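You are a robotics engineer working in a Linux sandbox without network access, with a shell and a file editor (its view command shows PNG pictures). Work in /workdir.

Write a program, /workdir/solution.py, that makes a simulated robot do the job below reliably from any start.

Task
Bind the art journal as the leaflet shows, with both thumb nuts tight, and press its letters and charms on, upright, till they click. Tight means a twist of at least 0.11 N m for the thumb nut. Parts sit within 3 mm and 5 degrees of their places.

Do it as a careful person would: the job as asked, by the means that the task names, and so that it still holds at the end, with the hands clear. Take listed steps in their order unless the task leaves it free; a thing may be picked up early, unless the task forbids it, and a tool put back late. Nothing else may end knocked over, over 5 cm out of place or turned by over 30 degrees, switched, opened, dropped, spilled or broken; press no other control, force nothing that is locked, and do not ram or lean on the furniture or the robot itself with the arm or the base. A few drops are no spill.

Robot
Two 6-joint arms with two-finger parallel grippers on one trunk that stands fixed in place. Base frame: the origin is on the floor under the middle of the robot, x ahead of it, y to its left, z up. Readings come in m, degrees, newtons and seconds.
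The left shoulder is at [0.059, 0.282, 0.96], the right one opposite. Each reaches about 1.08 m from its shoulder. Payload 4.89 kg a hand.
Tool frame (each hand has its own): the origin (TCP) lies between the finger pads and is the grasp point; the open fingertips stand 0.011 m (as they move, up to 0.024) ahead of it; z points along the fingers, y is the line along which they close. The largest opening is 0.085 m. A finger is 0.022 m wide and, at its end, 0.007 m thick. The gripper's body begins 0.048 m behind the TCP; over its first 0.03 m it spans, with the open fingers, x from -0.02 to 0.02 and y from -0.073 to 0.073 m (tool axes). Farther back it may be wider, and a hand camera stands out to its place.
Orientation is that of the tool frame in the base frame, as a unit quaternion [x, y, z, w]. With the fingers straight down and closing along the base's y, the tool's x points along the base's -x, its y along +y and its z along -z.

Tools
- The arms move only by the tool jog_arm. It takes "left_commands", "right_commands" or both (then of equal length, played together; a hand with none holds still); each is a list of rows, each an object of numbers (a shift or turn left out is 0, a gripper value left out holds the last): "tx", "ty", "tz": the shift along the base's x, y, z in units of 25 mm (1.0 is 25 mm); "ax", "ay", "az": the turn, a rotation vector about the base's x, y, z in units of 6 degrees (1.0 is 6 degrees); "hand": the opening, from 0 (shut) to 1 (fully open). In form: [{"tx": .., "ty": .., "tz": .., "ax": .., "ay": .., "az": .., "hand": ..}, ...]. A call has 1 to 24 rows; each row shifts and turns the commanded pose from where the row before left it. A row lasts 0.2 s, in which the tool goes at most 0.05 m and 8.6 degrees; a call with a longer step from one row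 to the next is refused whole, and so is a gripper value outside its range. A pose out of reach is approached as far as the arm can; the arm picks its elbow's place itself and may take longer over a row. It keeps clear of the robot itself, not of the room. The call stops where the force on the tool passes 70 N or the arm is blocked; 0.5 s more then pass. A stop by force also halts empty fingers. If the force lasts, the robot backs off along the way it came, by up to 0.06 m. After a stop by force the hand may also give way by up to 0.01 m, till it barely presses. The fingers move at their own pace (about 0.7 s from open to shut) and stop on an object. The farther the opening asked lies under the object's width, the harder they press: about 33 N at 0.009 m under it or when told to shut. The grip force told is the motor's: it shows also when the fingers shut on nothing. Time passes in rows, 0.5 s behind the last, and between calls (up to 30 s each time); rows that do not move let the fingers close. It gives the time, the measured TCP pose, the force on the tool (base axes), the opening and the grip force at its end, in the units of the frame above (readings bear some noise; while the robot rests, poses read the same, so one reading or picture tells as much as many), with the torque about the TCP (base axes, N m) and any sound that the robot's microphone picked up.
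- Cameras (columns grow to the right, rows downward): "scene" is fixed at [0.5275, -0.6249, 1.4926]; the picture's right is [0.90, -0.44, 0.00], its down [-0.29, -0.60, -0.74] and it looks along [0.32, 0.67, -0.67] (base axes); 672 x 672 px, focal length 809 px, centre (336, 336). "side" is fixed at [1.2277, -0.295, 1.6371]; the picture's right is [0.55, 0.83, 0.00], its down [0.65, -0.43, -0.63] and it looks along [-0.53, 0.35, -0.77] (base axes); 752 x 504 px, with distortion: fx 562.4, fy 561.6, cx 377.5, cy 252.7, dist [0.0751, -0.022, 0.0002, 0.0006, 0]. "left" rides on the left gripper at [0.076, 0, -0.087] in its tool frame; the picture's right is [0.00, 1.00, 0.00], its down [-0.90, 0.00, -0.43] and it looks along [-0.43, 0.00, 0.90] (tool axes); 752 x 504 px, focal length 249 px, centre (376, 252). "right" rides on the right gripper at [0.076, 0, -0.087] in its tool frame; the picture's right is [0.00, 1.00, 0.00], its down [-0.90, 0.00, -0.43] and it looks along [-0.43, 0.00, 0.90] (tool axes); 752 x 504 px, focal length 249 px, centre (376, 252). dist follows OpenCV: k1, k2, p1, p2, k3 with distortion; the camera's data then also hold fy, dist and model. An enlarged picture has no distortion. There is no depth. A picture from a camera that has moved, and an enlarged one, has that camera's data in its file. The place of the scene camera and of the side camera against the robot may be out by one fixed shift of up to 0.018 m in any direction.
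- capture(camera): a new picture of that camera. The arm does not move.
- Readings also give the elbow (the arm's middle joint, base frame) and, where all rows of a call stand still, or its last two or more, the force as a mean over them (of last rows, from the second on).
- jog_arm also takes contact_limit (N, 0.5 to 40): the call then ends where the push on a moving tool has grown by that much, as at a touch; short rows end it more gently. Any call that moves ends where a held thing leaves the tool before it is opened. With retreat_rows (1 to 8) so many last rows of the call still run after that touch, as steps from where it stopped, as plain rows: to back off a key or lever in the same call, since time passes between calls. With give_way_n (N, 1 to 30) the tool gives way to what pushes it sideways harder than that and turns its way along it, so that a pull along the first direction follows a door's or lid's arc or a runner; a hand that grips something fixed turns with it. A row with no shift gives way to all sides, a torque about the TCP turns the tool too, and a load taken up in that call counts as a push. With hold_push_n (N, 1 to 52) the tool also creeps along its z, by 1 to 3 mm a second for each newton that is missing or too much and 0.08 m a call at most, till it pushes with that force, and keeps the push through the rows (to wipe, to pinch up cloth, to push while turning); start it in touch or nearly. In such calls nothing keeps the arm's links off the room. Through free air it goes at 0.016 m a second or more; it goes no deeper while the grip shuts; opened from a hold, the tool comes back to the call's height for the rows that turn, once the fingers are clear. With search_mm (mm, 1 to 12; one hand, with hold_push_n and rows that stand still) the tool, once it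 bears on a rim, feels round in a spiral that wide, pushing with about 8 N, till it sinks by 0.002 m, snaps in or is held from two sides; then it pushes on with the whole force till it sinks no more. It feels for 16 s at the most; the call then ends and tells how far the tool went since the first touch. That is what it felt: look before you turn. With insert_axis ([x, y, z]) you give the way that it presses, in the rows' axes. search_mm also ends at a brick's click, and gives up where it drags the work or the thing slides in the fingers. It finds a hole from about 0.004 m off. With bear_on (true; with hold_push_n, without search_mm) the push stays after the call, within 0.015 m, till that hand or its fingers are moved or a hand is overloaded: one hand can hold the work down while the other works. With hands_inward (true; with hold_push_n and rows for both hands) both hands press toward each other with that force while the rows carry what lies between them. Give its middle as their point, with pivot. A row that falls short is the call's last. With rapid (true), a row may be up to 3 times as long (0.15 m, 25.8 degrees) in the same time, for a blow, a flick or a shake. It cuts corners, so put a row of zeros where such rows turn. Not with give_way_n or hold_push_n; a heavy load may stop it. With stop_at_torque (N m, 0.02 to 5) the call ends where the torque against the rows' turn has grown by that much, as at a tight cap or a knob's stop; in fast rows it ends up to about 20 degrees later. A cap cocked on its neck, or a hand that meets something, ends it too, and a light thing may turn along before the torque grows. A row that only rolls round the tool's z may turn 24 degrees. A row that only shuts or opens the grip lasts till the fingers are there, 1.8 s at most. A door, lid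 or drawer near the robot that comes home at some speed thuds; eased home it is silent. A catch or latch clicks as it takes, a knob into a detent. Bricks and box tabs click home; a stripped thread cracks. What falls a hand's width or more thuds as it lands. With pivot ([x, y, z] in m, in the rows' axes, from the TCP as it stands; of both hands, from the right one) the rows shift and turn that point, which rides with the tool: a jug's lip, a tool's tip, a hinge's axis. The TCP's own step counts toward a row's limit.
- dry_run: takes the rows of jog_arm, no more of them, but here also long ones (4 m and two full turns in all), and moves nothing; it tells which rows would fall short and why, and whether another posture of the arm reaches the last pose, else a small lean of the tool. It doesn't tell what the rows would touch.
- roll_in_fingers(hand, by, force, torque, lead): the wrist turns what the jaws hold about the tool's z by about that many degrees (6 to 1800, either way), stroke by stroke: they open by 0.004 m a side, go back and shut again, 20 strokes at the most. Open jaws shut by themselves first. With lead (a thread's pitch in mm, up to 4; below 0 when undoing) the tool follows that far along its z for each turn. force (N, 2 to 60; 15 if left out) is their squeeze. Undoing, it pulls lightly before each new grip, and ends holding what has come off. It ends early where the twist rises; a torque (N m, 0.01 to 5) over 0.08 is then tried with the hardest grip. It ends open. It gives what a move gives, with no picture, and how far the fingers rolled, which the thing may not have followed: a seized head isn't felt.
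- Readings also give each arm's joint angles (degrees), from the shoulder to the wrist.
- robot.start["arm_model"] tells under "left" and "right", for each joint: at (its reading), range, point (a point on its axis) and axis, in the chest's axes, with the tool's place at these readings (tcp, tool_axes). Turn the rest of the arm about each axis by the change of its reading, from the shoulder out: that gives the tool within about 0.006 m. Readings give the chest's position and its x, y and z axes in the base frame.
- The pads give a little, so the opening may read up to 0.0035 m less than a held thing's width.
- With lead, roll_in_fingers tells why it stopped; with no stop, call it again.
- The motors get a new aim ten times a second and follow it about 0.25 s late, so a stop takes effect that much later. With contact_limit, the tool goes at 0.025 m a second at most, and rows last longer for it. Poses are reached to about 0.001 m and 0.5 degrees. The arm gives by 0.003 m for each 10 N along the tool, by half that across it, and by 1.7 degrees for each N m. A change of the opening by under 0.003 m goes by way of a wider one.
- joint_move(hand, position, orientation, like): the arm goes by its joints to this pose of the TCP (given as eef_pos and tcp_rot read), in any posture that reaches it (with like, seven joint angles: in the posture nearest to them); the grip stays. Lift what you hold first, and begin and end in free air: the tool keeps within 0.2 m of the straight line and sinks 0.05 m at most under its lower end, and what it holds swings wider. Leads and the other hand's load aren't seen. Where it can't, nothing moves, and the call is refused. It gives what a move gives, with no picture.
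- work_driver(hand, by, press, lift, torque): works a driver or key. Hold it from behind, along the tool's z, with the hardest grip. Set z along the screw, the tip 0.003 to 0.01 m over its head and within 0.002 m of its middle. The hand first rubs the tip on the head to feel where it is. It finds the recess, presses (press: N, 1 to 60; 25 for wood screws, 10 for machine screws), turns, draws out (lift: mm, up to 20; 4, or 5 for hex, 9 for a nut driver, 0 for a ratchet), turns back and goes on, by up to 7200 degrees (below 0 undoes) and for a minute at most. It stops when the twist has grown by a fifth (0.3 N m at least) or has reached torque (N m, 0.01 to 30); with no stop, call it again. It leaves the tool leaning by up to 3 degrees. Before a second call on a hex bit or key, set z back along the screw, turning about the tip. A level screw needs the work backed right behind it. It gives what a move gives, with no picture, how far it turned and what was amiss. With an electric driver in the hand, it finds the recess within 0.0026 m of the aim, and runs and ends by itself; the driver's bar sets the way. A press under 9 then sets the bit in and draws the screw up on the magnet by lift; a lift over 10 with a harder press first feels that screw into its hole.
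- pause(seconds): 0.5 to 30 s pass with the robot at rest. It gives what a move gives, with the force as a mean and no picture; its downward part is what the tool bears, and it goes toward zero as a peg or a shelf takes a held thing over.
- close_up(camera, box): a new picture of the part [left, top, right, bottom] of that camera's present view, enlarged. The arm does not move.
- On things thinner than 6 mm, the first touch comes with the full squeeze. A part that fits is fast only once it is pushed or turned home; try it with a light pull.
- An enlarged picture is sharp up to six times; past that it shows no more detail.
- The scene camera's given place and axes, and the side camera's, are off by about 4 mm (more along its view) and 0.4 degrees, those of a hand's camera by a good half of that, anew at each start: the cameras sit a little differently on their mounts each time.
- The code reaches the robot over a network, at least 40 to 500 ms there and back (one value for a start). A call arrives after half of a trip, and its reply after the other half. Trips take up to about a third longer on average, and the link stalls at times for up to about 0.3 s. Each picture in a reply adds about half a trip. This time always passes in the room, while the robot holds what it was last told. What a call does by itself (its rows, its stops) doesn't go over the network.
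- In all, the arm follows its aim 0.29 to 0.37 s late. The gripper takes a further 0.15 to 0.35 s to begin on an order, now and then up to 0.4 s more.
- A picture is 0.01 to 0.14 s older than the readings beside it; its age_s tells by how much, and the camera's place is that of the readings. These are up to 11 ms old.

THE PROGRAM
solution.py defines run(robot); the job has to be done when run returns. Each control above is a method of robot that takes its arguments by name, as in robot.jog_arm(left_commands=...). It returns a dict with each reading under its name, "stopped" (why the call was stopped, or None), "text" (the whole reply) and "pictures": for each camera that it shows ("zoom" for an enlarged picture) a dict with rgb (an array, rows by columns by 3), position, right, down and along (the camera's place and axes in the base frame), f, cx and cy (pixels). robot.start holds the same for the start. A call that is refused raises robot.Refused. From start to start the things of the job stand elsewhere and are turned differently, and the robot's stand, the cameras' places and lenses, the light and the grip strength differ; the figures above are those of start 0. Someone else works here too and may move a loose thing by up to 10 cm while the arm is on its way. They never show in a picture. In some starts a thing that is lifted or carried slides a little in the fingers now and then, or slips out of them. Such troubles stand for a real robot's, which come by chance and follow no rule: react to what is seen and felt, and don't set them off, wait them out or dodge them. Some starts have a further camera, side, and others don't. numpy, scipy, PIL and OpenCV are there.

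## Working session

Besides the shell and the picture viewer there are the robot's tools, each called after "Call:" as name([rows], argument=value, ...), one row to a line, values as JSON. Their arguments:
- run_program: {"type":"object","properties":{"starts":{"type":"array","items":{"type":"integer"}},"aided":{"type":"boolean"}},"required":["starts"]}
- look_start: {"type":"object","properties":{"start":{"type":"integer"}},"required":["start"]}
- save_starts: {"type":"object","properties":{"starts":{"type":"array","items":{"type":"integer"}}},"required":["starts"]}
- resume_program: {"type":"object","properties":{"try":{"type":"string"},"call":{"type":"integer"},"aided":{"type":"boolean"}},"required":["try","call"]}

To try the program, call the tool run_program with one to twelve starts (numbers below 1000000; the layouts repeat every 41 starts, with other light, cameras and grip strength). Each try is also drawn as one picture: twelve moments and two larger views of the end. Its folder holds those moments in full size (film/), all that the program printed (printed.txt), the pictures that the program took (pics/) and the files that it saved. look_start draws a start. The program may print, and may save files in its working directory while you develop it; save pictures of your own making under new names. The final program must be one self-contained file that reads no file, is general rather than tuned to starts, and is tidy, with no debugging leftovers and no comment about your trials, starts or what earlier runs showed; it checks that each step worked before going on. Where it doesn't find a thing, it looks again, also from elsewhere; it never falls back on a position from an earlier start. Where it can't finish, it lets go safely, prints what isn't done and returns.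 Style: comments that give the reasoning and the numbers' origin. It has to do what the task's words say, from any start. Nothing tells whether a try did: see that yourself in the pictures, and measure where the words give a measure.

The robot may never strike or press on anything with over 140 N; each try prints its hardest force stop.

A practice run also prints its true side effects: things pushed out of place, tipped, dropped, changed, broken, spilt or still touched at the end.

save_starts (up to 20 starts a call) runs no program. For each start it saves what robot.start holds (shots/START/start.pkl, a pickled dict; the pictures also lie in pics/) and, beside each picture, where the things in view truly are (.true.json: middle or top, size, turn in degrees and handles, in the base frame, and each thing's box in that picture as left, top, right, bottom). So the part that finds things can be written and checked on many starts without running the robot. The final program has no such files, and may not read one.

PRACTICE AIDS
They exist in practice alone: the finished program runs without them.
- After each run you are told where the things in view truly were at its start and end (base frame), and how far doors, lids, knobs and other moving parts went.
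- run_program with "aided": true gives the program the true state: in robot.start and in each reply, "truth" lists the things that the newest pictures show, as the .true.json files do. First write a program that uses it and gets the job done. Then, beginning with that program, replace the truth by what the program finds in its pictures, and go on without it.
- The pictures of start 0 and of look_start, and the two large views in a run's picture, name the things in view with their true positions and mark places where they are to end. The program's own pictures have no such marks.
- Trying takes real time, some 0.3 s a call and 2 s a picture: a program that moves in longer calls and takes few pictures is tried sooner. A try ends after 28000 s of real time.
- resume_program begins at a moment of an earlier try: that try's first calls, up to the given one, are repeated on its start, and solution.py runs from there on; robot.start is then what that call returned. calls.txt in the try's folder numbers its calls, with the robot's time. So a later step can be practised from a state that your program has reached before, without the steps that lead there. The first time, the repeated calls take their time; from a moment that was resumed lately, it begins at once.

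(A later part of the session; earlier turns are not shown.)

Call:
run_program(starts=[46,52,26,27,28,30,31,32,33,34,35,61])

```text
start 46: the program ran to its end; ended at 1392 s after 590 calls; force stops 0; side effects: none; picture: runs/025_start46/film.png
truly, at the start (base frame, m): pink journal page middle [0.858, -0.237, 0.843], turned 90.0 degrees; spacer strip middle [0.791, 0.247, 0.797], turned 28.0 degrees; yellow journal page middle [0.858, -0.327, 0.843], turned 90.0 degrees; spacer strip middle [0.816, 0.335, 0.799], turned 0.0 degrees; green journal page middle [0.858, -0.147, 0.843], turned 90.0 degrees; spacer strip middle [0.858, 0.335, 0.799], turned 0.0 degrees; blue journal page middle [0.858, -0.372, 0.843], turned 90.0 degrees; spacer strip middle [0.9, 0.335, 0.799], turned 0.0 degrees; purple journal page middle [0.858, -0.282, 0.843], turned 90.0 degrees; spacer strip middle [0.969, 0.34, 0.787], turned 180.0 degrees; front cover middle [0.858, -0.193, 0.843], turned 90.0 degrees; spine bar middle [0.858, 0.116, 0.8], turned -90.0 degrees; thumb nut middle [0.745, -0.017, 0.79], turned 28.0 degrees; thumb nut middle [0.949, 0.057, 0.795], turned 91.0 degrees; letter tile middle [0.747, 0.091, 0.791], turned 93.0 degrees; letter tile middle [0.898, 0.164, 0.794], turned 90.0 degrees
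truly, at the end (base frame, m): pink journal page middle [0.857, 0.01, 0.826], turned -91.0 degrees; spacer strip middle [0.858, 0.053, 0.84], turned 90.0 degrees; yellow journal page middle [0.857, 0.01, 0.833], turned -91.0 degrees; spacer strip middle [0.858, 0.054, 0.827], turned -91.0 degrees; green journal page middle [0.857, 0.01, 0.839], turned -91.0 degrees; spacer strip middle [0.858, 0.053, 0.833], turned -90.0 degrees; blue journal page middle [0.857, 0.01, 0.846], turned -91.0 degrees; spacer strip middle [0.858, 0.053, 0.846], turned -90.0 degrees; purple journal page middle [0.857, 0.01, 0.852], turned -91.0 degrees; spacer strip middle [0.857, 0.053, 0.852], turned 90.0 degrees; front cover middle [0.857, 0.01, 0.86], turned -90.0 degrees; spine bar middle [0.858, 0.054, 0.861], turned -90.0 degrees; thumb nut middle [0.898, 0.054, 0.871], turned 42.0 degrees; thumb nut middle [0.818, 0.054, 0.871], turned -2.0 degrees; letter tile middle [0.807, -0.024, 0.867], turned -91.0 degrees; letter tile middle [0.807, -0.002, 0.866], turned -90.0 degrees
Stopped: the letter D does not show in its place. Not done: the last check.

start 52: the program ran to its end; ended at 1075 s after 514 calls; force stops 0; side effects: none; picture: runs/025_start52/film.png
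truly, at the start (base frame, m): pink journal page middle [0.758, -0.137, 0.843], turned 90.0 degrees; spacer strip middle [0.674, 0.435, 0.799], turned 0.0 degrees; yellow journal page middle [0.758, -0.227, 0.843], turned 90.0 degrees; spacer strip middle [0.716, 0.435, 0.799], turned 0.0 degrees; green journal page middle [0.758, -0.047, 0.843], turned 90.0 degrees; spacer strip middle [0.808, 0.483, 0.798], turned 12.0 degrees; blue journal page middle [0.758, -0.272, 0.843], turned 90.0 degrees; spacer strip middle [0.878, 0.426, 0.782], turned 2.0 degrees; purple journal page middle [0.758, -0.182, 0.843], turned 90.0 degrees; spacer strip middle [0.842, 0.435, 0.799], turned 0.0 degrees; front cover middle [0.758, -0.093, 0.843], turned 90.0 degrees; spine bar middle [0.761, 0.272, 0.798], turned 168.0 degrees; thumb nut middle [0.714, 0.179, 0.795], turned -87.0 degrees; thumb nut middle [0.837, 0.28, 0.795], turned -116.0 degrees; letter tile middle [0.646, 0.228, 0.791], turned 99.0 degrees; letter tile middle [0.735, 0.014, 0.794], turned 30.0 degrees
truly, at the end (base frame, m): pink journal page middle [0.756, 0.11, 0.826], turned -91.0 degrees; spacer strip middle [0.758, 0.154, 0.827], turned -90.0 degrees; yellow journal page middle [0.757, 0.11, 0.833], turned -91.0 degrees; spacer strip middle [0.758, 0.153, 0.84], turned -90.0 degrees; green journal page middle [0.757, 0.11, 0.839], turned -91.0 degrees; spacer strip middle [0.758, 0.154, 0.846], turned 90.0 degrees; blue journal page middle [0.757, 0.11, 0.845], turned -91.0 degrees; spacer strip middle [0.758, 0.153, 0.853], turned 90.0 degrees; purple journal page middle [0.757, 0.11, 0.852], turned -91.0 degrees; spacer strip middle [0.758, 0.155, 0.834], turned 90.0 degrees; front cover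 middle [0.757, 0.109, 0.859], turned -91.0 degrees; spine bar middle [0.758, 0.154, 0.862], turned -90.0 degrees; thumb nut middle [0.718, 0.154, 0.871], turned 139.0 degrees; thumb nut middle [0.798, 0.154, 0.871], turned 56.0 degrees; letter tile middle [0.706, 0.076, 0.864], turned -91.0 degrees; letter tile middle [0.707, 0.098, 0.864], turned -94.0 degrees
The journal is bound, and its letters and charms are on.

start 26: the program ran to its end; ended at 1041 s after 503 calls; force stops 0; side effects: none; picture: runs/025_start26/film.png
truly, at the start (base frame, m): pink journal page middle [0.858, -0.237, 0.843], turned 90.0 degrees; spacer strip middle [0.763, 0.379, 0.798], turned -178.0 degrees; yellow journal page middle [0.858, -0.327, 0.843], turned 90.0 degrees; spacer strip middle [0.816, 0.335, 0.799], turned 0.0 degrees; green journal page middle [0.858, -0.147, 0.843], turned 90.0 degrees; spacer strip middle [0.858, 0.335, 0.799], turned 0.0 degrees; blue journal page middle [0.858, -0.372, 0.843], turned 90.0 degrees; spacer strip middle [0.9, 0.335, 0.799], turned 0.0 degrees; purple journal page middle [0.858, -0.282, 0.843], turned 90.0 degrees; spacer strip middle [0.942, 0.335, 0.799], turned 0.0 degrees; front cover middle [0.858, -0.193, 0.843], turned 90.0 degrees; spine bar middle [0.858, 0.116, 0.8], turned -90.0 degrees; thumb nut middle [0.742, 0.172, 0.786], turned -112.0 degrees; thumb nut middle [0.856, 0.152, 0.795], turned -164.0 degrees; letter tile middle [0.744, 0.228, 0.79], turned 23.0 degrees; letter tile middle [0.877, 0.236, 0.794], turned -83.0 degrees
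truly, at the end (base frame, m): pink journal page middle [0.856, 0.01, 0.826], turned -91.0 degrees; spacer strip middle [0.857, 0.053, 0.852], turned -90.0 degrees; yellow journal page middle [0.856, 0.01, 0.833], turned -91.0 degrees; spacer strip middle [0.858, 0.054, 0.827], turned -90.0 degrees; green journal page middle [0.856, 0.01, 0.839], turned -91.0 degrees; spacer strip middle [0.858, 0.054, 0.834], turned 90.0 degrees; blue journal page middle [0.856, 0.01, 0.845], turned -91.0 degrees; spacer strip middle [0.858, 0.054, 0.846], turned 90.0 degrees; purple journal page middle [0.856, 0.01, 0.852], turned -91.0 degrees; spacer strip middle [0.857, 0.055, 0.84], turned 90.0 degrees; front cover middle [0.856, 0.01, 0.859], turned -91.0 degrees; spine bar middle [0.857, 0.054, 0.862], turned -91.0 degrees; thumb nut middle [0.818, 0.054, 0.871], turned -141.0 degrees; thumb nut middle [0.898, 0.054, 0.871], turned -44.0 degrees; letter tile middle [0.807, 0.02, 0.864], turned -90.0 degrees; letter tile middle [0.806, -0.002, 0.864], turned -91.0 degrees
Trying again: the letter D has slid too far in the fingers.
Trying again: the bear charm slipped out of the fingers.
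The journal is bound, and its letters and charms are on.

start 27: the program ran to its end; ended at 1091 s after 467 calls; force stops 0; side effects: none; picture: runs/025_start27/film.png
truly, at the start (base frame, m): pink journal page middle [0.808, -0.237, 0.843], turned 90.0 degrees; spacer strip middle [0.724, 0.335, 0.799], turned 0.0 degrees; yellow journal page middle [0.808, -0.327, 0.843], turned 90.0 degrees; spacer strip middle [0.78, 0.433, 0.794], turned -12.0 degrees; green journal page middle [0.808, -0.147, 0.843], turned 90.0 degrees; spacer strip middle [0.808, 0.335, 0.799], turned 0.0 degrees; blue journal page middle [0.808, -0.372, 0.843], turned 90.0 degrees; spacer strip middle [0.924, 0.279, 0.795], turned 143.0 degrees; purple journal page middle [0.808, -0.282, 0.843], turned 90.0 degrees; spacer strip middle [0.844, 0.271, 0.799], turned 3.0 degrees; front cover middle [0.808, -0.193, 0.843], turned 90.0 degrees; spine bar middle [0.783, 0.088, 0.792], turned 89.0 degrees; thumb nut middle [0.807, 0.186, 0.795], turned 71.0 degrees; thumb nut middle [0.695, 0.127, 0.79], turned 29.0 degrees; letter tile middle [0.767, 0.131, 0.794], turned -119.0 degrees; letter tile middle [0.739, 0.181, 0.794], turned -3.0 degrees
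truly, at the end (base frame, m): pink journal page middle [0.807, 0.01, 0.826], turned -91.0 degrees; spacer strip middle [0.808, 0.054, 0.827], turned -90.0 degrees; yellow journal page middle [0.807, 0.01, 0.832], turned -91.0 degrees; spacer strip middle [0.808, 0.053, 0.846], turned -90.0 degrees; green journal page middle [0.807, 0.01, 0.839], turned -91.0 degrees; spacer strip middle [0.809, 0.054, 0.834], turned -90.0 degrees; blue journal page middle [0.807, 0.01, 0.845], turned -91.0 degrees; spacer strip middle [0.808, 0.053, 0.852], turned 90.0 degrees; purple journal page middle [0.807, 0.01, 0.852], turned -91.0 degrees; spacer strip middle [0.808, 0.054, 0.84], turned 89.0 degrees; front cover middle [0.807, 0.01, 0.859], turned -91.0 degrees; spine bar middle [0.807, 0.054, 0.862], turned 90.0 degrees; thumb nut middle [0.768, 0.054, 0.871], turned 25.0 degrees; thumb nut middle [0.848, 0.054, 0.871], turned 52.0 degrees; letter tile middle [0.757, 0.02, 0.864], turned -91.0 degrees; letter tile middle [0.757, -0.002, 0.864], turned -91.0 degrees
The journal is bound, and its letters and charms are on.

start 28: the program ran to its end; ended at 1026 s after 439 calls; force stops 0; side effects: none; picture: runs/025_start28/film.png
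truly, at the start (base frame, m): pink journal page middle [0.858, -0.137, 0.843], turned 90.0 degrees; spacer strip middle [0.774, 0.435, 0.799], turned 0.0 degrees; yellow journal page middle [0.858, -0.227, 0.843], turned 90.0 degrees; spacer strip middle [0.902, 0.398, 0.797], turned 19.0 degrees; green journal page middle [0.858, -0.047, 0.843], turned 90.0 degrees; spacer strip middle [0.858, 0.435, 0.799], turned 0.0 degrees; blue journal page middle [0.858, -0.272, 0.843], turned 90.0 degrees; spacer strip middle [0.963, 0.524, 0.791], turned 107.0 degrees; purple journal page middle [0.858, -0.182, 0.843], turned 90.0 degrees; spacer strip middle [0.98, 0.407, 0.788], turned -157.0 degrees; front cover middle [0.858, -0.093, 0.843], turned 90.0 degrees; spine bar middle [0.858, 0.216, 0.8], turned -90.0 degrees; thumb nut middle [0.825, 0.325, 0.795], turned -90.0 degrees; thumb nut middle [0.808, 0.427, 0.795], turned 72.0 degrees; letter tile middle [0.756, 0.204, 0.794], turned -112.0 degrees; letter tile middle [0.745, 0.266, 0.791], turned -74.0 degrees
truly, at the end (base frame, m): pink journal page middle [0.856, 0.11, 0.826], turned -91.0 degrees; spacer strip middle [0.858, 0.154, 0.834], turned -89.0 degrees; yellow journal page middle [0.857, 0.11, 0.833], turned -91.0 degrees; spacer strip middle [0.859, 0.154, 0.84], turned 90.0 degrees; green journal page middle [0.857, 0.11, 0.839], turned -91.0 degrees; spacer strip middle [0.858, 0.154, 0.827], turned -90.0 degrees; blue journal page middle [0.857, 0.11, 0.845], turned -91.0 degrees; spacer strip middle [0.857, 0.153, 0.853], turned 90.0 degrees; purple journal page middle [0.857, 0.11, 0.852], turned -90.0 degrees; spacer strip middle [0.857, 0.154, 0.846], turned -89.0 degrees; front cover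 middle [0.857, 0.109, 0.859], turned -90.0 degrees; spine bar middle [0.858, 0.154, 0.862], turned -90.0 degrees; thumb nut middle [0.818, 0.154, 0.871], turned -148.0 degrees; thumb nut middle [0.898, 0.154, 0.871], turned -170.0 degrees; letter tile middle [0.807, 0.076, 0.864], turned -91.0 degrees; letter tile middle [0.807, 0.098, 0.864], turned -93.0 degrees
The journal is bound, and its letters and charms are on.

start 30: the program ran to its end; ended at 918 s after 442 calls; force stops 0; side effects: none; picture: runs/025_start30/film.png
truly, at the start (base frame, m): pink journal page middle [0.758, -0.187, 0.843], turned 90.0 degrees; spacer strip middle [0.674, 0.385, 0.799], turned 0.0 degrees; yellow journal page middle [0.758, -0.277, 0.843], turned 90.0 degrees; spacer strip middle [0.716, 0.385, 0.799], turned 0.0 degrees; green journal page middle [0.758, -0.097, 0.843], turned 90.0 degrees; spacer strip middle [0.855, 0.48, 0.787], turned 68.0 degrees; blue journal page middle [0.758, -0.322, 0.843], turned 90.0 degrees; spacer strip middle [0.8, 0.385, 0.799], turned 0.0 degrees; purple journal page middle [0.758, -0.232, 0.843], turned 90.0 degrees; spacer strip middle [0.818, 0.282, 0.791], turned 87.0 degrees; front cover middle [0.758, -0.143, 0.843], turned 90.0 degrees; spine bar middle [0.762, 0.145, 0.797], turned -77.0 degrees; thumb nut middle [0.876, 0.366, 0.786], turned -77.0 degrees; thumb nut middle [0.82, 0.225, 0.795], turned -20.0 degrees; letter tile middle [0.678, 0.275, 0.794], turned -90.0 degrees; letter tile middle [0.73, 0.22, 0.794], turned -90.0 degrees
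truly, at the end (base frame, m): pink journal page middle [0.757, 0.06, 0.826], turned -91.0 degrees; spacer strip middle [0.758, 0.105, 0.834], turned -90.0 degrees; yellow journal page middle [0.757, 0.06, 0.833], turned -91.0 degrees; spacer strip middle [0.759, 0.104, 0.84], turned 89.0 degrees; green journal page middle [0.757, 0.06, 0.839], turned -91.0 degrees; spacer strip middle [0.759, 0.104, 0.853], turned -90.0 degrees; blue journal page middle [0.757, 0.06, 0.845], turned -91.0 degrees; spacer strip middle [0.759, 0.104, 0.827], turned -91.0 degrees; purple journal page middle [0.757, 0.06, 0.852], turned -91.0 degrees; spacer strip middle [0.759, 0.104, 0.846], turned 90.0 degrees; front cover middle [0.757, 0.06, 0.859], turned -91.0 degrees; spine bar middle [0.759, 0.104, 0.862], turned -90.0 degrees; thumb nut middle [0.798, 0.104, 0.872], turned 95.0 degrees; thumb nut middle [0.718, 0.104, 0.871], turned 84.0 degrees; letter tile middle [0.707, 0.071, 0.864], turned -90.0 degrees; letter tile middle [0.707, 0.049, 0.864], turned -91.0 degrees
Trying again: the letter A did not come up with the jaws.
The journal is bound, and its letters and charms are on.

start 31: the program ran to its end; ended at 1172 s after 536 calls; force stops 0; side effects: none; picture: runs/025_start31/film.png
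truly, at the start (base frame, m): pink journal page middle [0.808, -0.237, 0.843], turned 90.0 degrees; spacer strip middle [0.782, 0.145, 0.791], turned 2.0 degrees; yellow journal page middle [0.808, -0.327, 0.843], turned 90.0 degrees; spacer strip middle [0.766, 0.335, 0.799], turned 0.0 degrees; green journal page middle [0.808, -0.147, 0.843], turned 90.0 degrees; spacer strip middle [0.808, 0.335, 0.799], turned 0.0 degrees; blue journal page middle [0.808, -0.372, 0.843], turned 90.0 degrees; spacer strip middle [0.85, 0.335, 0.799], turned 0.0 degrees; purple journal page middle [0.808, -0.282, 0.843], turned 90.0 degrees; spacer strip middle [0.892, 0.335, 0.799], turned 0.0 degrees; front cover middle [0.808, -0.193, 0.843], turned 90.0 degrees; spine bar middle [0.856, 0.164, 0.798], turned 15.0 degrees; thumb nut middle [0.713, 0.005, 0.795], turned -124.0 degrees; thumb nut middle [0.693, 0.103, 0.786], turned -97.0 degrees; letter tile middle [0.712, 0.054, 0.794], turned -97.0 degrees; letter tile middle [0.716, 0.146, 0.794], turned 120.0 degrees
truly, at the end (base frame, m): pink journal page middle [0.807, 0.01, 0.826], turned -91.0 degrees; spacer strip middle [0.808, 0.054, 0.827], turned 90.0 degrees; yellow journal page middle [0.807, 0.01, 0.833], turned -91.0 degrees; spacer strip middle [0.808, 0.053, 0.846], turned -89.0 degrees; green journal page middle [0.807, 0.01, 0.839], turned -91.0 degrees; spacer strip middle [0.808, 0.055, 0.833], turned 90.0 degrees; blue journal page middle [0.807, 0.01, 0.845], turned -91.0 degrees; spacer strip middle [0.807, 0.053, 0.84], turned 90.0 degrees; purple journal page middle [0.808, 0.009, 0.852], turned -90.0 degrees; spacer strip middle [0.808, 0.054, 0.852], turned -89.0 degrees; front cover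 middle [0.808, 0.009, 0.859], turned -90.0 degrees; spine bar middle [0.808, 0.054, 0.862], turned 91.0 degrees; thumb nut middle [0.768, 0.054, 0.871], turned 130.0 degrees; thumb nut middle [0.848, 0.054, 0.871], turned -91.0 degrees; letter tile middle [0.758, -0.025, 0.864], turned -90.0 degrees; letter tile middle [0.758, -0.003, 0.864], turned -90.0 degrees
Trying again: the fingers do not get round the heart charm.
Trying again: the fingers do not get round the heart charm.
Trying again: the fingers do not get round the heart charm.
Trying again: the fingers do not get round the heart charm.
The journal is bound, and its letters and charms are on.

start 32: the program ran to its end; ended at 1129 s after 688 calls; force stops 0; side effects: none; picture: runs/025_start32/film.png
truly, at the start (base frame, m): pink journal page middle [0.758, -0.187, 0.843], turned 90.0 degrees; spacer strip middle [0.716, 0.236, 0.791], turned -83.0 degrees; yellow journal page middle [0.758, -0.277, 0.843], turned 90.0 degrees; spacer strip middle [0.847, 0.284, 0.801], turned -97.0 degrees; green journal page middle [0.758, -0.097, 0.843], turned 90.0 degrees; spacer strip middle [0.758, 0.385, 0.799], turned 0.0 degrees; blue journal page middle [0.758, -0.322, 0.843], turned 90.0 degrees; spacer strip middle [0.8, 0.385, 0.799], turned 0.0 degrees; purple journal page middle [0.758, -0.232, 0.843], turned 90.0 degrees; spacer strip middle [0.842, 0.385, 0.799], turned 0.0 degrees; front cover middle [0.758, -0.143, 0.843], turned 90.0 degrees; spine bar middle [0.711, 0.167, 0.8], turned 111.0 degrees; thumb nut middle [0.716, 0.497, 0.786], turned 83.0 degrees; thumb nut middle [0.667, 0.025, 0.795], turned -106.0 degrees; letter tile middle [0.741, 0.27, 0.794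], turned -103.0 degrees; letter tile middle [0.77, 0.216, 0.794], turned 168.0 degrees
truly, at the end (base frame, m): pink journal page middle [0.757, 0.06, 0.826], turned -91.0 degrees; spacer strip middle [0.758, 0.104, 0.833], turned -90.0 degrees; yellow journal page middle [0.757, 0.06, 0.832], turned -91.0 degrees; spacer strip middle [0.759, 0.104, 0.827], turned -90.0 degrees; green journal page middle [0.757, 0.06, 0.839], turned -91.0 degrees; spacer strip middle [0.759, 0.104, 0.84], turned -90.0 degrees; blue journal page middle [0.758, 0.06, 0.845], turned -90.0 degrees; spacer strip middle [0.759, 0.104, 0.846], turned -90.0 degrees; purple journal page middle [0.758, 0.061, 0.851], turned -90.0 degrees; spacer strip middle [0.758, 0.104, 0.853], turned -90.0 degrees; front cover middle [0.762, 0.044, 0.859], turned -86.0 degrees; spine bar middle [0.758, 0.104, 0.861], turned -90.0 degrees; thumb nut middle [0.716, 0.497, 0.786], turned 83.0 degrees; thumb nut middle [0.667, 0.025, 0.795], turned -106.0 degrees; letter tile middle [0.741, 0.27, 0.794], turned -103.0 degrees; letter tile middle [0.771, 0.213, 0.794], turned 178.0 degrees
Trying again: the spacer strip did not come up with the jaws.
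Trying again: the spine bar does not lie flat on the stack.
Trying again: the spine bar does not go onto the posts.
Trying again: the spine bar does not go onto the posts.
Trying again: the spine bar does not go onto the posts.
Trying again: the spine bar does not go onto the posts.
Trying again: the spine bar slipped out of the fingers.
Trying again: the spine bar slipped out of the fingers.
Trying again: the spine bar does not lie flat on the stack.
Stopped: the spine bar does not lie flat on the stack. Not done: the spine bar on the front cover, the near thumb nut, the far thumb nut, tightening the near thumb nut again, measuring the cover's studs, the letter D, the letter A, the letter D, the books charm, the heart charm, the bear charm, the last check.

start 33: the program ran to its end; ended at 307 s after 162 calls; force stops 0; side effects: none; picture: runs/025_start33/film.png
truly, at the start (base frame, m): pink journal page middle [0.758, -0.087, 0.843], turned 90.0 degrees; spacer strip middle [0.797, 0.353, 0.8], turned -167.0 degrees; yellow journal page middle [0.758, -0.177, 0.843], turned 90.0 degrees; spacer strip middle [0.716, 0.485, 0.799], turned 0.0 degrees; green journal page middle [0.758, 0.003, 0.843], turned 90.0 degrees; spacer strip middle [0.758, 0.485, 0.799], turned 0.0 degrees; blue journal page middle [0.758, -0.222, 0.843], turned 90.0 degrees; spacer strip middle [0.794, 0.532, 0.798], turned -4.0 degrees; purple journal page middle [0.758, -0.132, 0.843], turned 90.0 degrees; spacer strip middle [0.842, 0.485, 0.799], turned 0.0 degrees; front cover middle [0.758, -0.043, 0.843], turned 90.0 degrees; spine bar middle [0.717, 0.066, 0.792], turned -78.0 degrees; thumb nut middle [0.812, 0.236, 0.795], turned 56.0 degrees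; thumb nut middle [0.643, 0.226, 0.786], turned 60.0 degrees; letter tile middle [0.663, 0.162, 0.794], turned 157.0 degrees; letter tile middle [0.828, 0.08, 0.794], turned -89.0 degrees
truly, at the end (base frame, m): pink journal page middle [0.756, 0.16, 0.826], turned -91.0 degrees; spacer strip middle [0.797, 0.353, 0.8], turned -168.0 degrees; yellow journal page middle [0.756, 0.16, 0.833], turned -91.0 degrees; spacer strip middle [0.758, 0.204, 0.834], turned -91.0 degrees; green journal page middle [0.757, 0.16, 0.839], turned -91.0 degrees; spacer strip middle [0.758, 0.204, 0.827], turned -90.0 degrees; blue journal page middle [0.669, -0.094, 0.827], turned 89.0 degrees; spacer strip middle [0.794, 0.532, 0.798], turned -4.0 degrees; purple journal page middle [0.758, -0.134, 0.843], turned -90.0 degrees; spacer strip middle [0.758, 0.204, 0.84], turned -90.0 degrees; front cover middle [0.758, -0.043, 0.843], turned 90.0 degrees; spine bar middle [0.717, 0.066, 0.792], turned -78.0 degrees; thumb nut middle [0.812, 0.236, 0.795], turned 56.0 degrees; thumb nut middle [0.643, 0.226, 0.786], turned 60.0 degrees; letter tile middle [0.663, 0.162, 0.794], turned 157.0 degrees; letter tile middle [0.828, 0.08, 0.794], turned -89.0 degrees
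Trying again: the blue page slipped out of the fingers.
es
    return umr_minimum(a, axis, None, out, keepdims, initial, where)
ValueError: zero-size array to reduction operation minimum which has no identity

start 34: the program ran to its end; ended at 1305 s after 576 calls; force stops 0; side effects: none; picture: runs/025_start34/film.png
truly, at the start (base frame, m): pink journal page middle [0.858, -0.137, 0.843], turned 90.0 degrees; spacer strip middle [0.924, 0.531, 0.782], turned 87.0 degrees; yellow journal page middle [0.858, -0.227, 0.843], turned 90.0 degrees; spacer strip middle [0.775, 0.47, 0.797], turned 161.0 degrees; green journal page middle [0.858, -0.047, 0.843], turned 90.0 degrees; spacer strip middle [0.858, 0.435, 0.799], turned 0.0 degrees; blue journal page middle [0.858, -0.272, 0.843], turned 90.0 degrees; spacer strip middle [0.9, 0.435, 0.799], turned 0.0 degrees; purple journal page middle [0.858, -0.182, 0.843], turned 90.0 degrees; spacer strip middle [0.941, 0.359, 0.798], turned -3.0 degrees; front cover middle [0.858, -0.093, 0.843], turned 91.0 degrees; spine bar middle [0.884, 0.184, 0.792], turned 88.0 degrees; thumb nut middle [0.779, 0.335, 0.795], turned 78.0 degrees; thumb nut middle [0.782, 0.022, 0.795], turned 107.0 degrees; letter tile middle [0.749, 0.112, 0.792], turned -114.0 degrees; letter tile middle [0.745, 0.03, 0.79], turned 2.0 degrees
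truly, at the end (base frame, m): pink journal page middle [0.857, 0.11, 0.826], turned -91.0 degrees; spacer strip middle [0.858, 0.153, 0.852], turned -90.0 degrees; yellow journal page middle [0.857, 0.11, 0.833], turned -91.0 degrees; spacer strip middle [0.857, 0.153, 0.84], turned 90.0 degrees; green journal page middle [0.857, 0.109, 0.839], turned -91.0 degrees; spacer strip middle [0.857, 0.154, 0.827], turned -90.0 degrees; blue journal page middle [0.857, 0.109, 0.845], turned -91.0 degrees; spacer strip middle [0.858, 0.153, 0.834], turned -90.0 degrees; purple journal page middle [0.857, 0.109, 0.852], turned -91.0 degrees; spacer strip middle [0.858, 0.153, 0.846], turned -90.0 degrees; front cover middle [0.857, 0.109, 0.859], turned -90.0 degrees; spine bar middle [0.857, 0.153, 0.862], turned 90.0 degrees; thumb nut middle [0.818, 0.153, 0.871], turned 33.0 degrees; thumb nut middle [0.898, 0.153, 0.871], turned -176.0 degrees; letter tile middle [0.807, 0.076, 0.865], turned -91.0 degrees; letter tile middle [0.807, 0.098, 0.864], turned -91.0 degrees
Trying again: the spacer strip did not come up with the jaws.
Trying again: the spacer strip slipped out of the fingers.
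The journal is bound, and its letters and charms are on.

start 35: the program ran to its end; ended at 988 s after 455 calls; force stops 0; side effects: none; picture: runs/025_start35/film.png
truly, at the start (base frame, m): pink journal page middle [0.708, -0.137, 0.843], turned 90.0 degrees; spacer strip middle [0.688, 0.313, 0.796], turned 83.0 degrees; yellow journal page middle [0.708, -0.227, 0.843], turned 90.0 degrees; spacer strip middle [0.821, 0.469, 0.79], turned -27.0 degrees; green journal page middle [0.708, -0.047, 0.843], turned 90.0 degrees; spacer strip middle [0.708, 0.435, 0.799], turned 0.0 degrees; blue journal page middle [0.708, -0.272, 0.843], turned 90.0 degrees; spacer strip middle [0.75, 0.435, 0.799], turned 0.0 degrees; purple journal page middle [0.708, -0.182, 0.843], turned 90.0 degrees; spacer strip middle [0.784, 0.516, 0.796], turned 2.0 degrees; front cover middle [0.708, -0.093, 0.843], turned 90.0 degrees; spine bar middle [0.708, 0.216, 0.8], turned -90.0 degrees; thumb nut middle [0.596, 0.242, 0.789], turned -89.0 degrees; thumb nut middle [0.597, 0.094, 0.789], turned -91.0 degrees; letter tile middle [0.648, 0.028, 0.794], turned -63.0 degrees; letter tile middle [0.707, -0.009, 0.794], turned -34.0 degrees
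truly, at the end (base frame, m): pink journal page middle [0.707, 0.11, 0.826], turned -91.0 degrees; spacer strip middle [0.708, 0.153, 0.84], turned 90.0 degrees; yellow journal page middle [0.707, 0.11, 0.833], turned -91.0 degrees; spacer strip middle [0.708, 0.154, 0.852], turned -90.0 degrees; green journal page middle [0.707, 0.11, 0.839], turned -91.0 degrees; spacer strip middle [0.708, 0.155, 0.834], turned 90.0 degrees; blue journal page middle [0.707, 0.11, 0.845], turned -91.0 degrees; spacer strip middle [0.707, 0.155, 0.827], turned 90.0 degrees; purple journal page middle [0.707, 0.11, 0.852], turned -91.0 degrees; spacer strip middle [0.708, 0.154, 0.846], turned 91.0 degrees; front cover middle [0.707, 0.11, 0.859], turned -91.0 degrees; spine bar middle [0.708, 0.154, 0.862], turned -90.0 degrees; thumb nut middle [0.668, 0.154, 0.871], turned -159.0 degrees; thumb nut middle [0.748, 0.154, 0.871], turned 8.0 degrees; letter tile middle [0.656, 0.077, 0.865], turned -91.0 degrees; letter tile middle [0.656, 0.099, 0.864], turned -91.0 degrees
The journal is bound, and its letters and charms are on.

start 61: the program did not end by itself; ended at 640 s after 277 calls; force stops 0; side effects: none; picture: runs/025_start61/film.png
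truly, at the start (base frame, m): pink journal page middle [0.708, -0.137, 0.843], turned 90.0 degrees; spacer strip middle [0.815, 0.506, 0.791], turned 26.0 degrees; yellow journal page middle [0.708, -0.227, 0.843], turned 90.0 degrees; spacer strip middle [0.637, 0.496, 0.799], turned 18.0 degrees; green journal page middle [0.708, -0.047, 0.843], turned 90.0 degrees; spacer strip middle [0.602, 0.416, 0.794], turned 10.0 degrees; blue journal page middle [0.708, -0.272, 0.843], turned 90.0 degrees; spacer strip middle [0.724, 0.492, 0.799], turned 177.0 degrees; purple journal page middle [0.708, -0.182, 0.843], turned 90.0 degrees; spacer strip middle [0.821, 0.386, 0.794], turned -89.0 degrees; front cover middle [0.708, -0.093, 0.843], turned 90.0 degrees; spine bar middle [0.671, 0.227, 0.801], turned -65.0 degrees; thumb nut middle [0.671, 0.351, 0.795], turned 58.0 degrees; thumb nut middle [0.634, 0.016, 0.795], turned -155.0 degrees; letter tile middle [0.628, 0.325, 0.794], turned -90.0 degrees; letter tile middle [0.787, 0.21, 0.794], turned -127.0 degrees
truly, at the end (base frame, m): pink journal page middle [0.707, 0.11, 0.826], turned -91.0 degrees; spacer strip middle [0.709, 0.153, 0.84], turned 90.0 degrees; yellow journal page middle [0.707, 0.11, 0.832], turned -91.0 degrees; spacer strip middle [0.708, 0.153, 0.827], turned 89.0 degrees; green journal page middle [0.707, 0.11, 0.839], turned -91.0 degrees; spacer strip middle [0.708, 0.154, 0.846], turned 90.0 degrees; blue journal page middle [0.707, 0.109, 0.845], turned -91.0 degrees; spacer strip middle [0.709, 0.153, 0.833], turned 90.0 degrees; purple journal page middle [0.707, 0.11, 0.851], turned -91.0 degrees; spacer strip middle [0.709, 0.153, 0.853], turned -90.0 degrees; front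 cover middle [0.707, 0.109, 0.859], turned -91.0 degrees; spine bar middle [0.709, 0.154, 0.862], turned -90.0 degrees; thumb nut middle [0.671, 0.351, 0.795], turned 58.0 degrees; thumb nut middle [0.634, 0.016, 0.795], turned -155.0 degrees; letter tile middle [0.628, 0.325, 0.794], turned -90.0 degrees; letter tile middle [0.787, 0.21, 0.794], turned -127.0 degrees
```

```bash
cd /workdir; ls; wc -l src/*; cat /tmp/f.sh
```

```text
__pycache__
bench4.pkl
exp
geo.pkl
pics
runs
shots
sol.py
solution.py
src
start0
tools
view
xlib.py
   193 src/10_core.py
   203 src/20_arm.py
    88 src/30_calib.py
   243 src/35_shapes.py
   130 src/40_bench.py
   158 src/45_kinds.py
   380 src/48_finder.py
    83 src/50_motion.py
   204 src/55_survey.py
   220 src/60_grasping.py
   320 src/65_handling.py
   408 src/70_fitting.py
    76 src/80_job.py
  2706 total
f() { awk -v a=$3 -v b=$4 '$1>=a && $1<=b' /workdir/runs/$1_start$2/log.txt | grep -v "aligned\|it sank\| sheet [0-9]" | sed 's/ T\[[^]]*\]//g; s/\[\[.*//; s/  */ /g; s/ F\[[^]]*\]//g' | cut -c1-${5:-170}; }
```

```bash
cd /workdir; tail -30 runs/025_start33/log.txt | cut -c1-220; echo ------; tail -15 runs/025_start61/log.txt | cut -c1-220; ls runs/025_start61; tail -5 runs/025_start61/calls.txt | cut -c1-300; tail -5 runs/025_start61/printed.txt
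```

```text
  273.2 load [36] moved 0.7 [-0.2 -0.   0.4] [ 0.  -0.2 -0. ] spacer strip [ 0.1 44.2 57.4] y0.2 t0.4 s0.91 m0.52
  280.5 pat -1.1
  280.5 ===== bind_sheet ['blue page'] real 528
  280.5 pick blue page [   0.4 -385.    53.4] y0.8 t90.2 s0.62 m0.34 -> r D c0 yaw0 lean73 o22 in[ 9.8 -2.  77.1]
  286.7  confirm 36 blue page [   0.4 -385.    53.4] y0.8 t90.2 s0.62 m0.34
  290.8  grip r p[ -71.2 -383.4   85.5] F[1.1, 0.5, 0.4] T[0.05, -0.03, 0.0] w6.2/25.0
  294.5 picked r p[ -70.  -383.6  225.1] F[-0.2, -0.4, -1.0] T[-0.02, 0.01, 0.02] w6.2/25.7
  298.2  STOP  the held thing left the tool
  298.2  MISHAP the blue page slipped out of the fingers [ -78.5 -200.4  165.1] view 36 l p[-278.3  290.4  271. ] F[-1.2, 0.1, 0.7] T[-0.02, -0.01, 0.0] w0.1/20.4 r p[-152.2 -216.5  186.7] F[0.2, 0.1, 0.4] T[0.0, 0.0, 0.
  306.4 search_sheet blue page [37, 38, 39] ['blue page [ -88.6 -252.5   38.9] y1.6 t135.6 s0.98 m0.41[[1.0, -0.01, 0.01], [-0.0, -0.71, -0.7], [0.01, 0.7, -0.71]]']
  306.4 stock views [37, 38, 39] missing []
  306.4 free_up blue page [ -88.6 -252.5   38.9] y1.6 t135.6 s0.98 m0.41
  306.4  slide purple page [   0.7 -294.8   53.5] y1.2 t90.2 s0.55 m0.36
  306.4 Traceback (most recent call last):
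  File "spy.py", line 104, in spied
  File "sol.py", line 2722, in run
  File "spy.py", line 25, in g
  File "sol.py", line 2701, in persist
  File "sol.py", line 2415, in bind_sheet
  File "sol.py", line 2232, in fetch
  File "spy.py", line 25, in g
  File "sol.py", line 2176, in free_up
  File "spy.py", line 25, in g
  File "sol.py", line 2132, in slide
  File "sol.py", line 2108, in shoves
    return umr_minimum(a, axis, None, out, keepdims, initial, where)
ValueError: zero-size array to reduction operation minimum which has no identity

  306.4 END real 588 cpu 48
------
  593.1 lowered [-0.  -0.1 81.8]
  599.0 sheet 58 front cover [-0.6 -0.5 67.3] y-0.9 t0.3 s0.96 m0.50
  599.0 ===== lay_strip ['spine bar'] real 1152
  599.0 pick spine bar [-37.1 117.1  12.2] y25.0 t1.4 s0.85 m0.70 -> l D c4 yaw25 lean0 o28 in[ 0.   0.  19.4]
  607.3  confirm 59 spine bar [-37.1 117.1  12.2] y25.0 t1.4 s0.96 m0.60
  613.5  grip l p[-36.9 117.1  32.6] F[0.3, -0.4, -0.4] T[0.0, -0.02, -0.02] w18.1/31.3
  615.7 picked l p[-37.3 117.1  57.4] F[-0.7, -0.3, -0.3] T[-0.02, 0.01, 0.0] w18.1/30.9
  618.9  load [60] moved 0.9 [ 0.  -0.   0.3] [ 0.   0.5 -0.1] spine bar [ 0.1 44.2 92.9] y0.4 t0.6 s0.90 m0.57
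  621.9  aligned [ 0.4 44.1 90. ] want [-0. 44. 90.] yaw -0.1 tilt 0.1
  623.9 threaded [ 0.  44.2 80.1]
  625.4 lowered [ 0.5 44.  76. ]
  625.4 load [61] moved 0.6 [ 0.5  0.1 -0.2] [-0.  -0.   0.1] spine bar [-0.  44.1 76.2] y-0.3 t0.1 s0.94 m0.54
  635.5 pat -1.6
  635.5 ===== screw_nut [array([-40,  44])] real 1232
  635.5 pick thumb nut [-74.  -94.2   5.4] y67.6 t0.0 s0.85 m0.52 -> l D c3 yaw30 lean0 o26 in[ 0.   0.  20.3]
V.pkl
calls.txt
film
film.png
log.txt
pics
printed.txt
solution.py
273 632.2 s jog_arm
274 634.2 s jog_arm
275 635.5 s jog_arm
276 639.4 s jog_arm
277 639.9 s close_up
```

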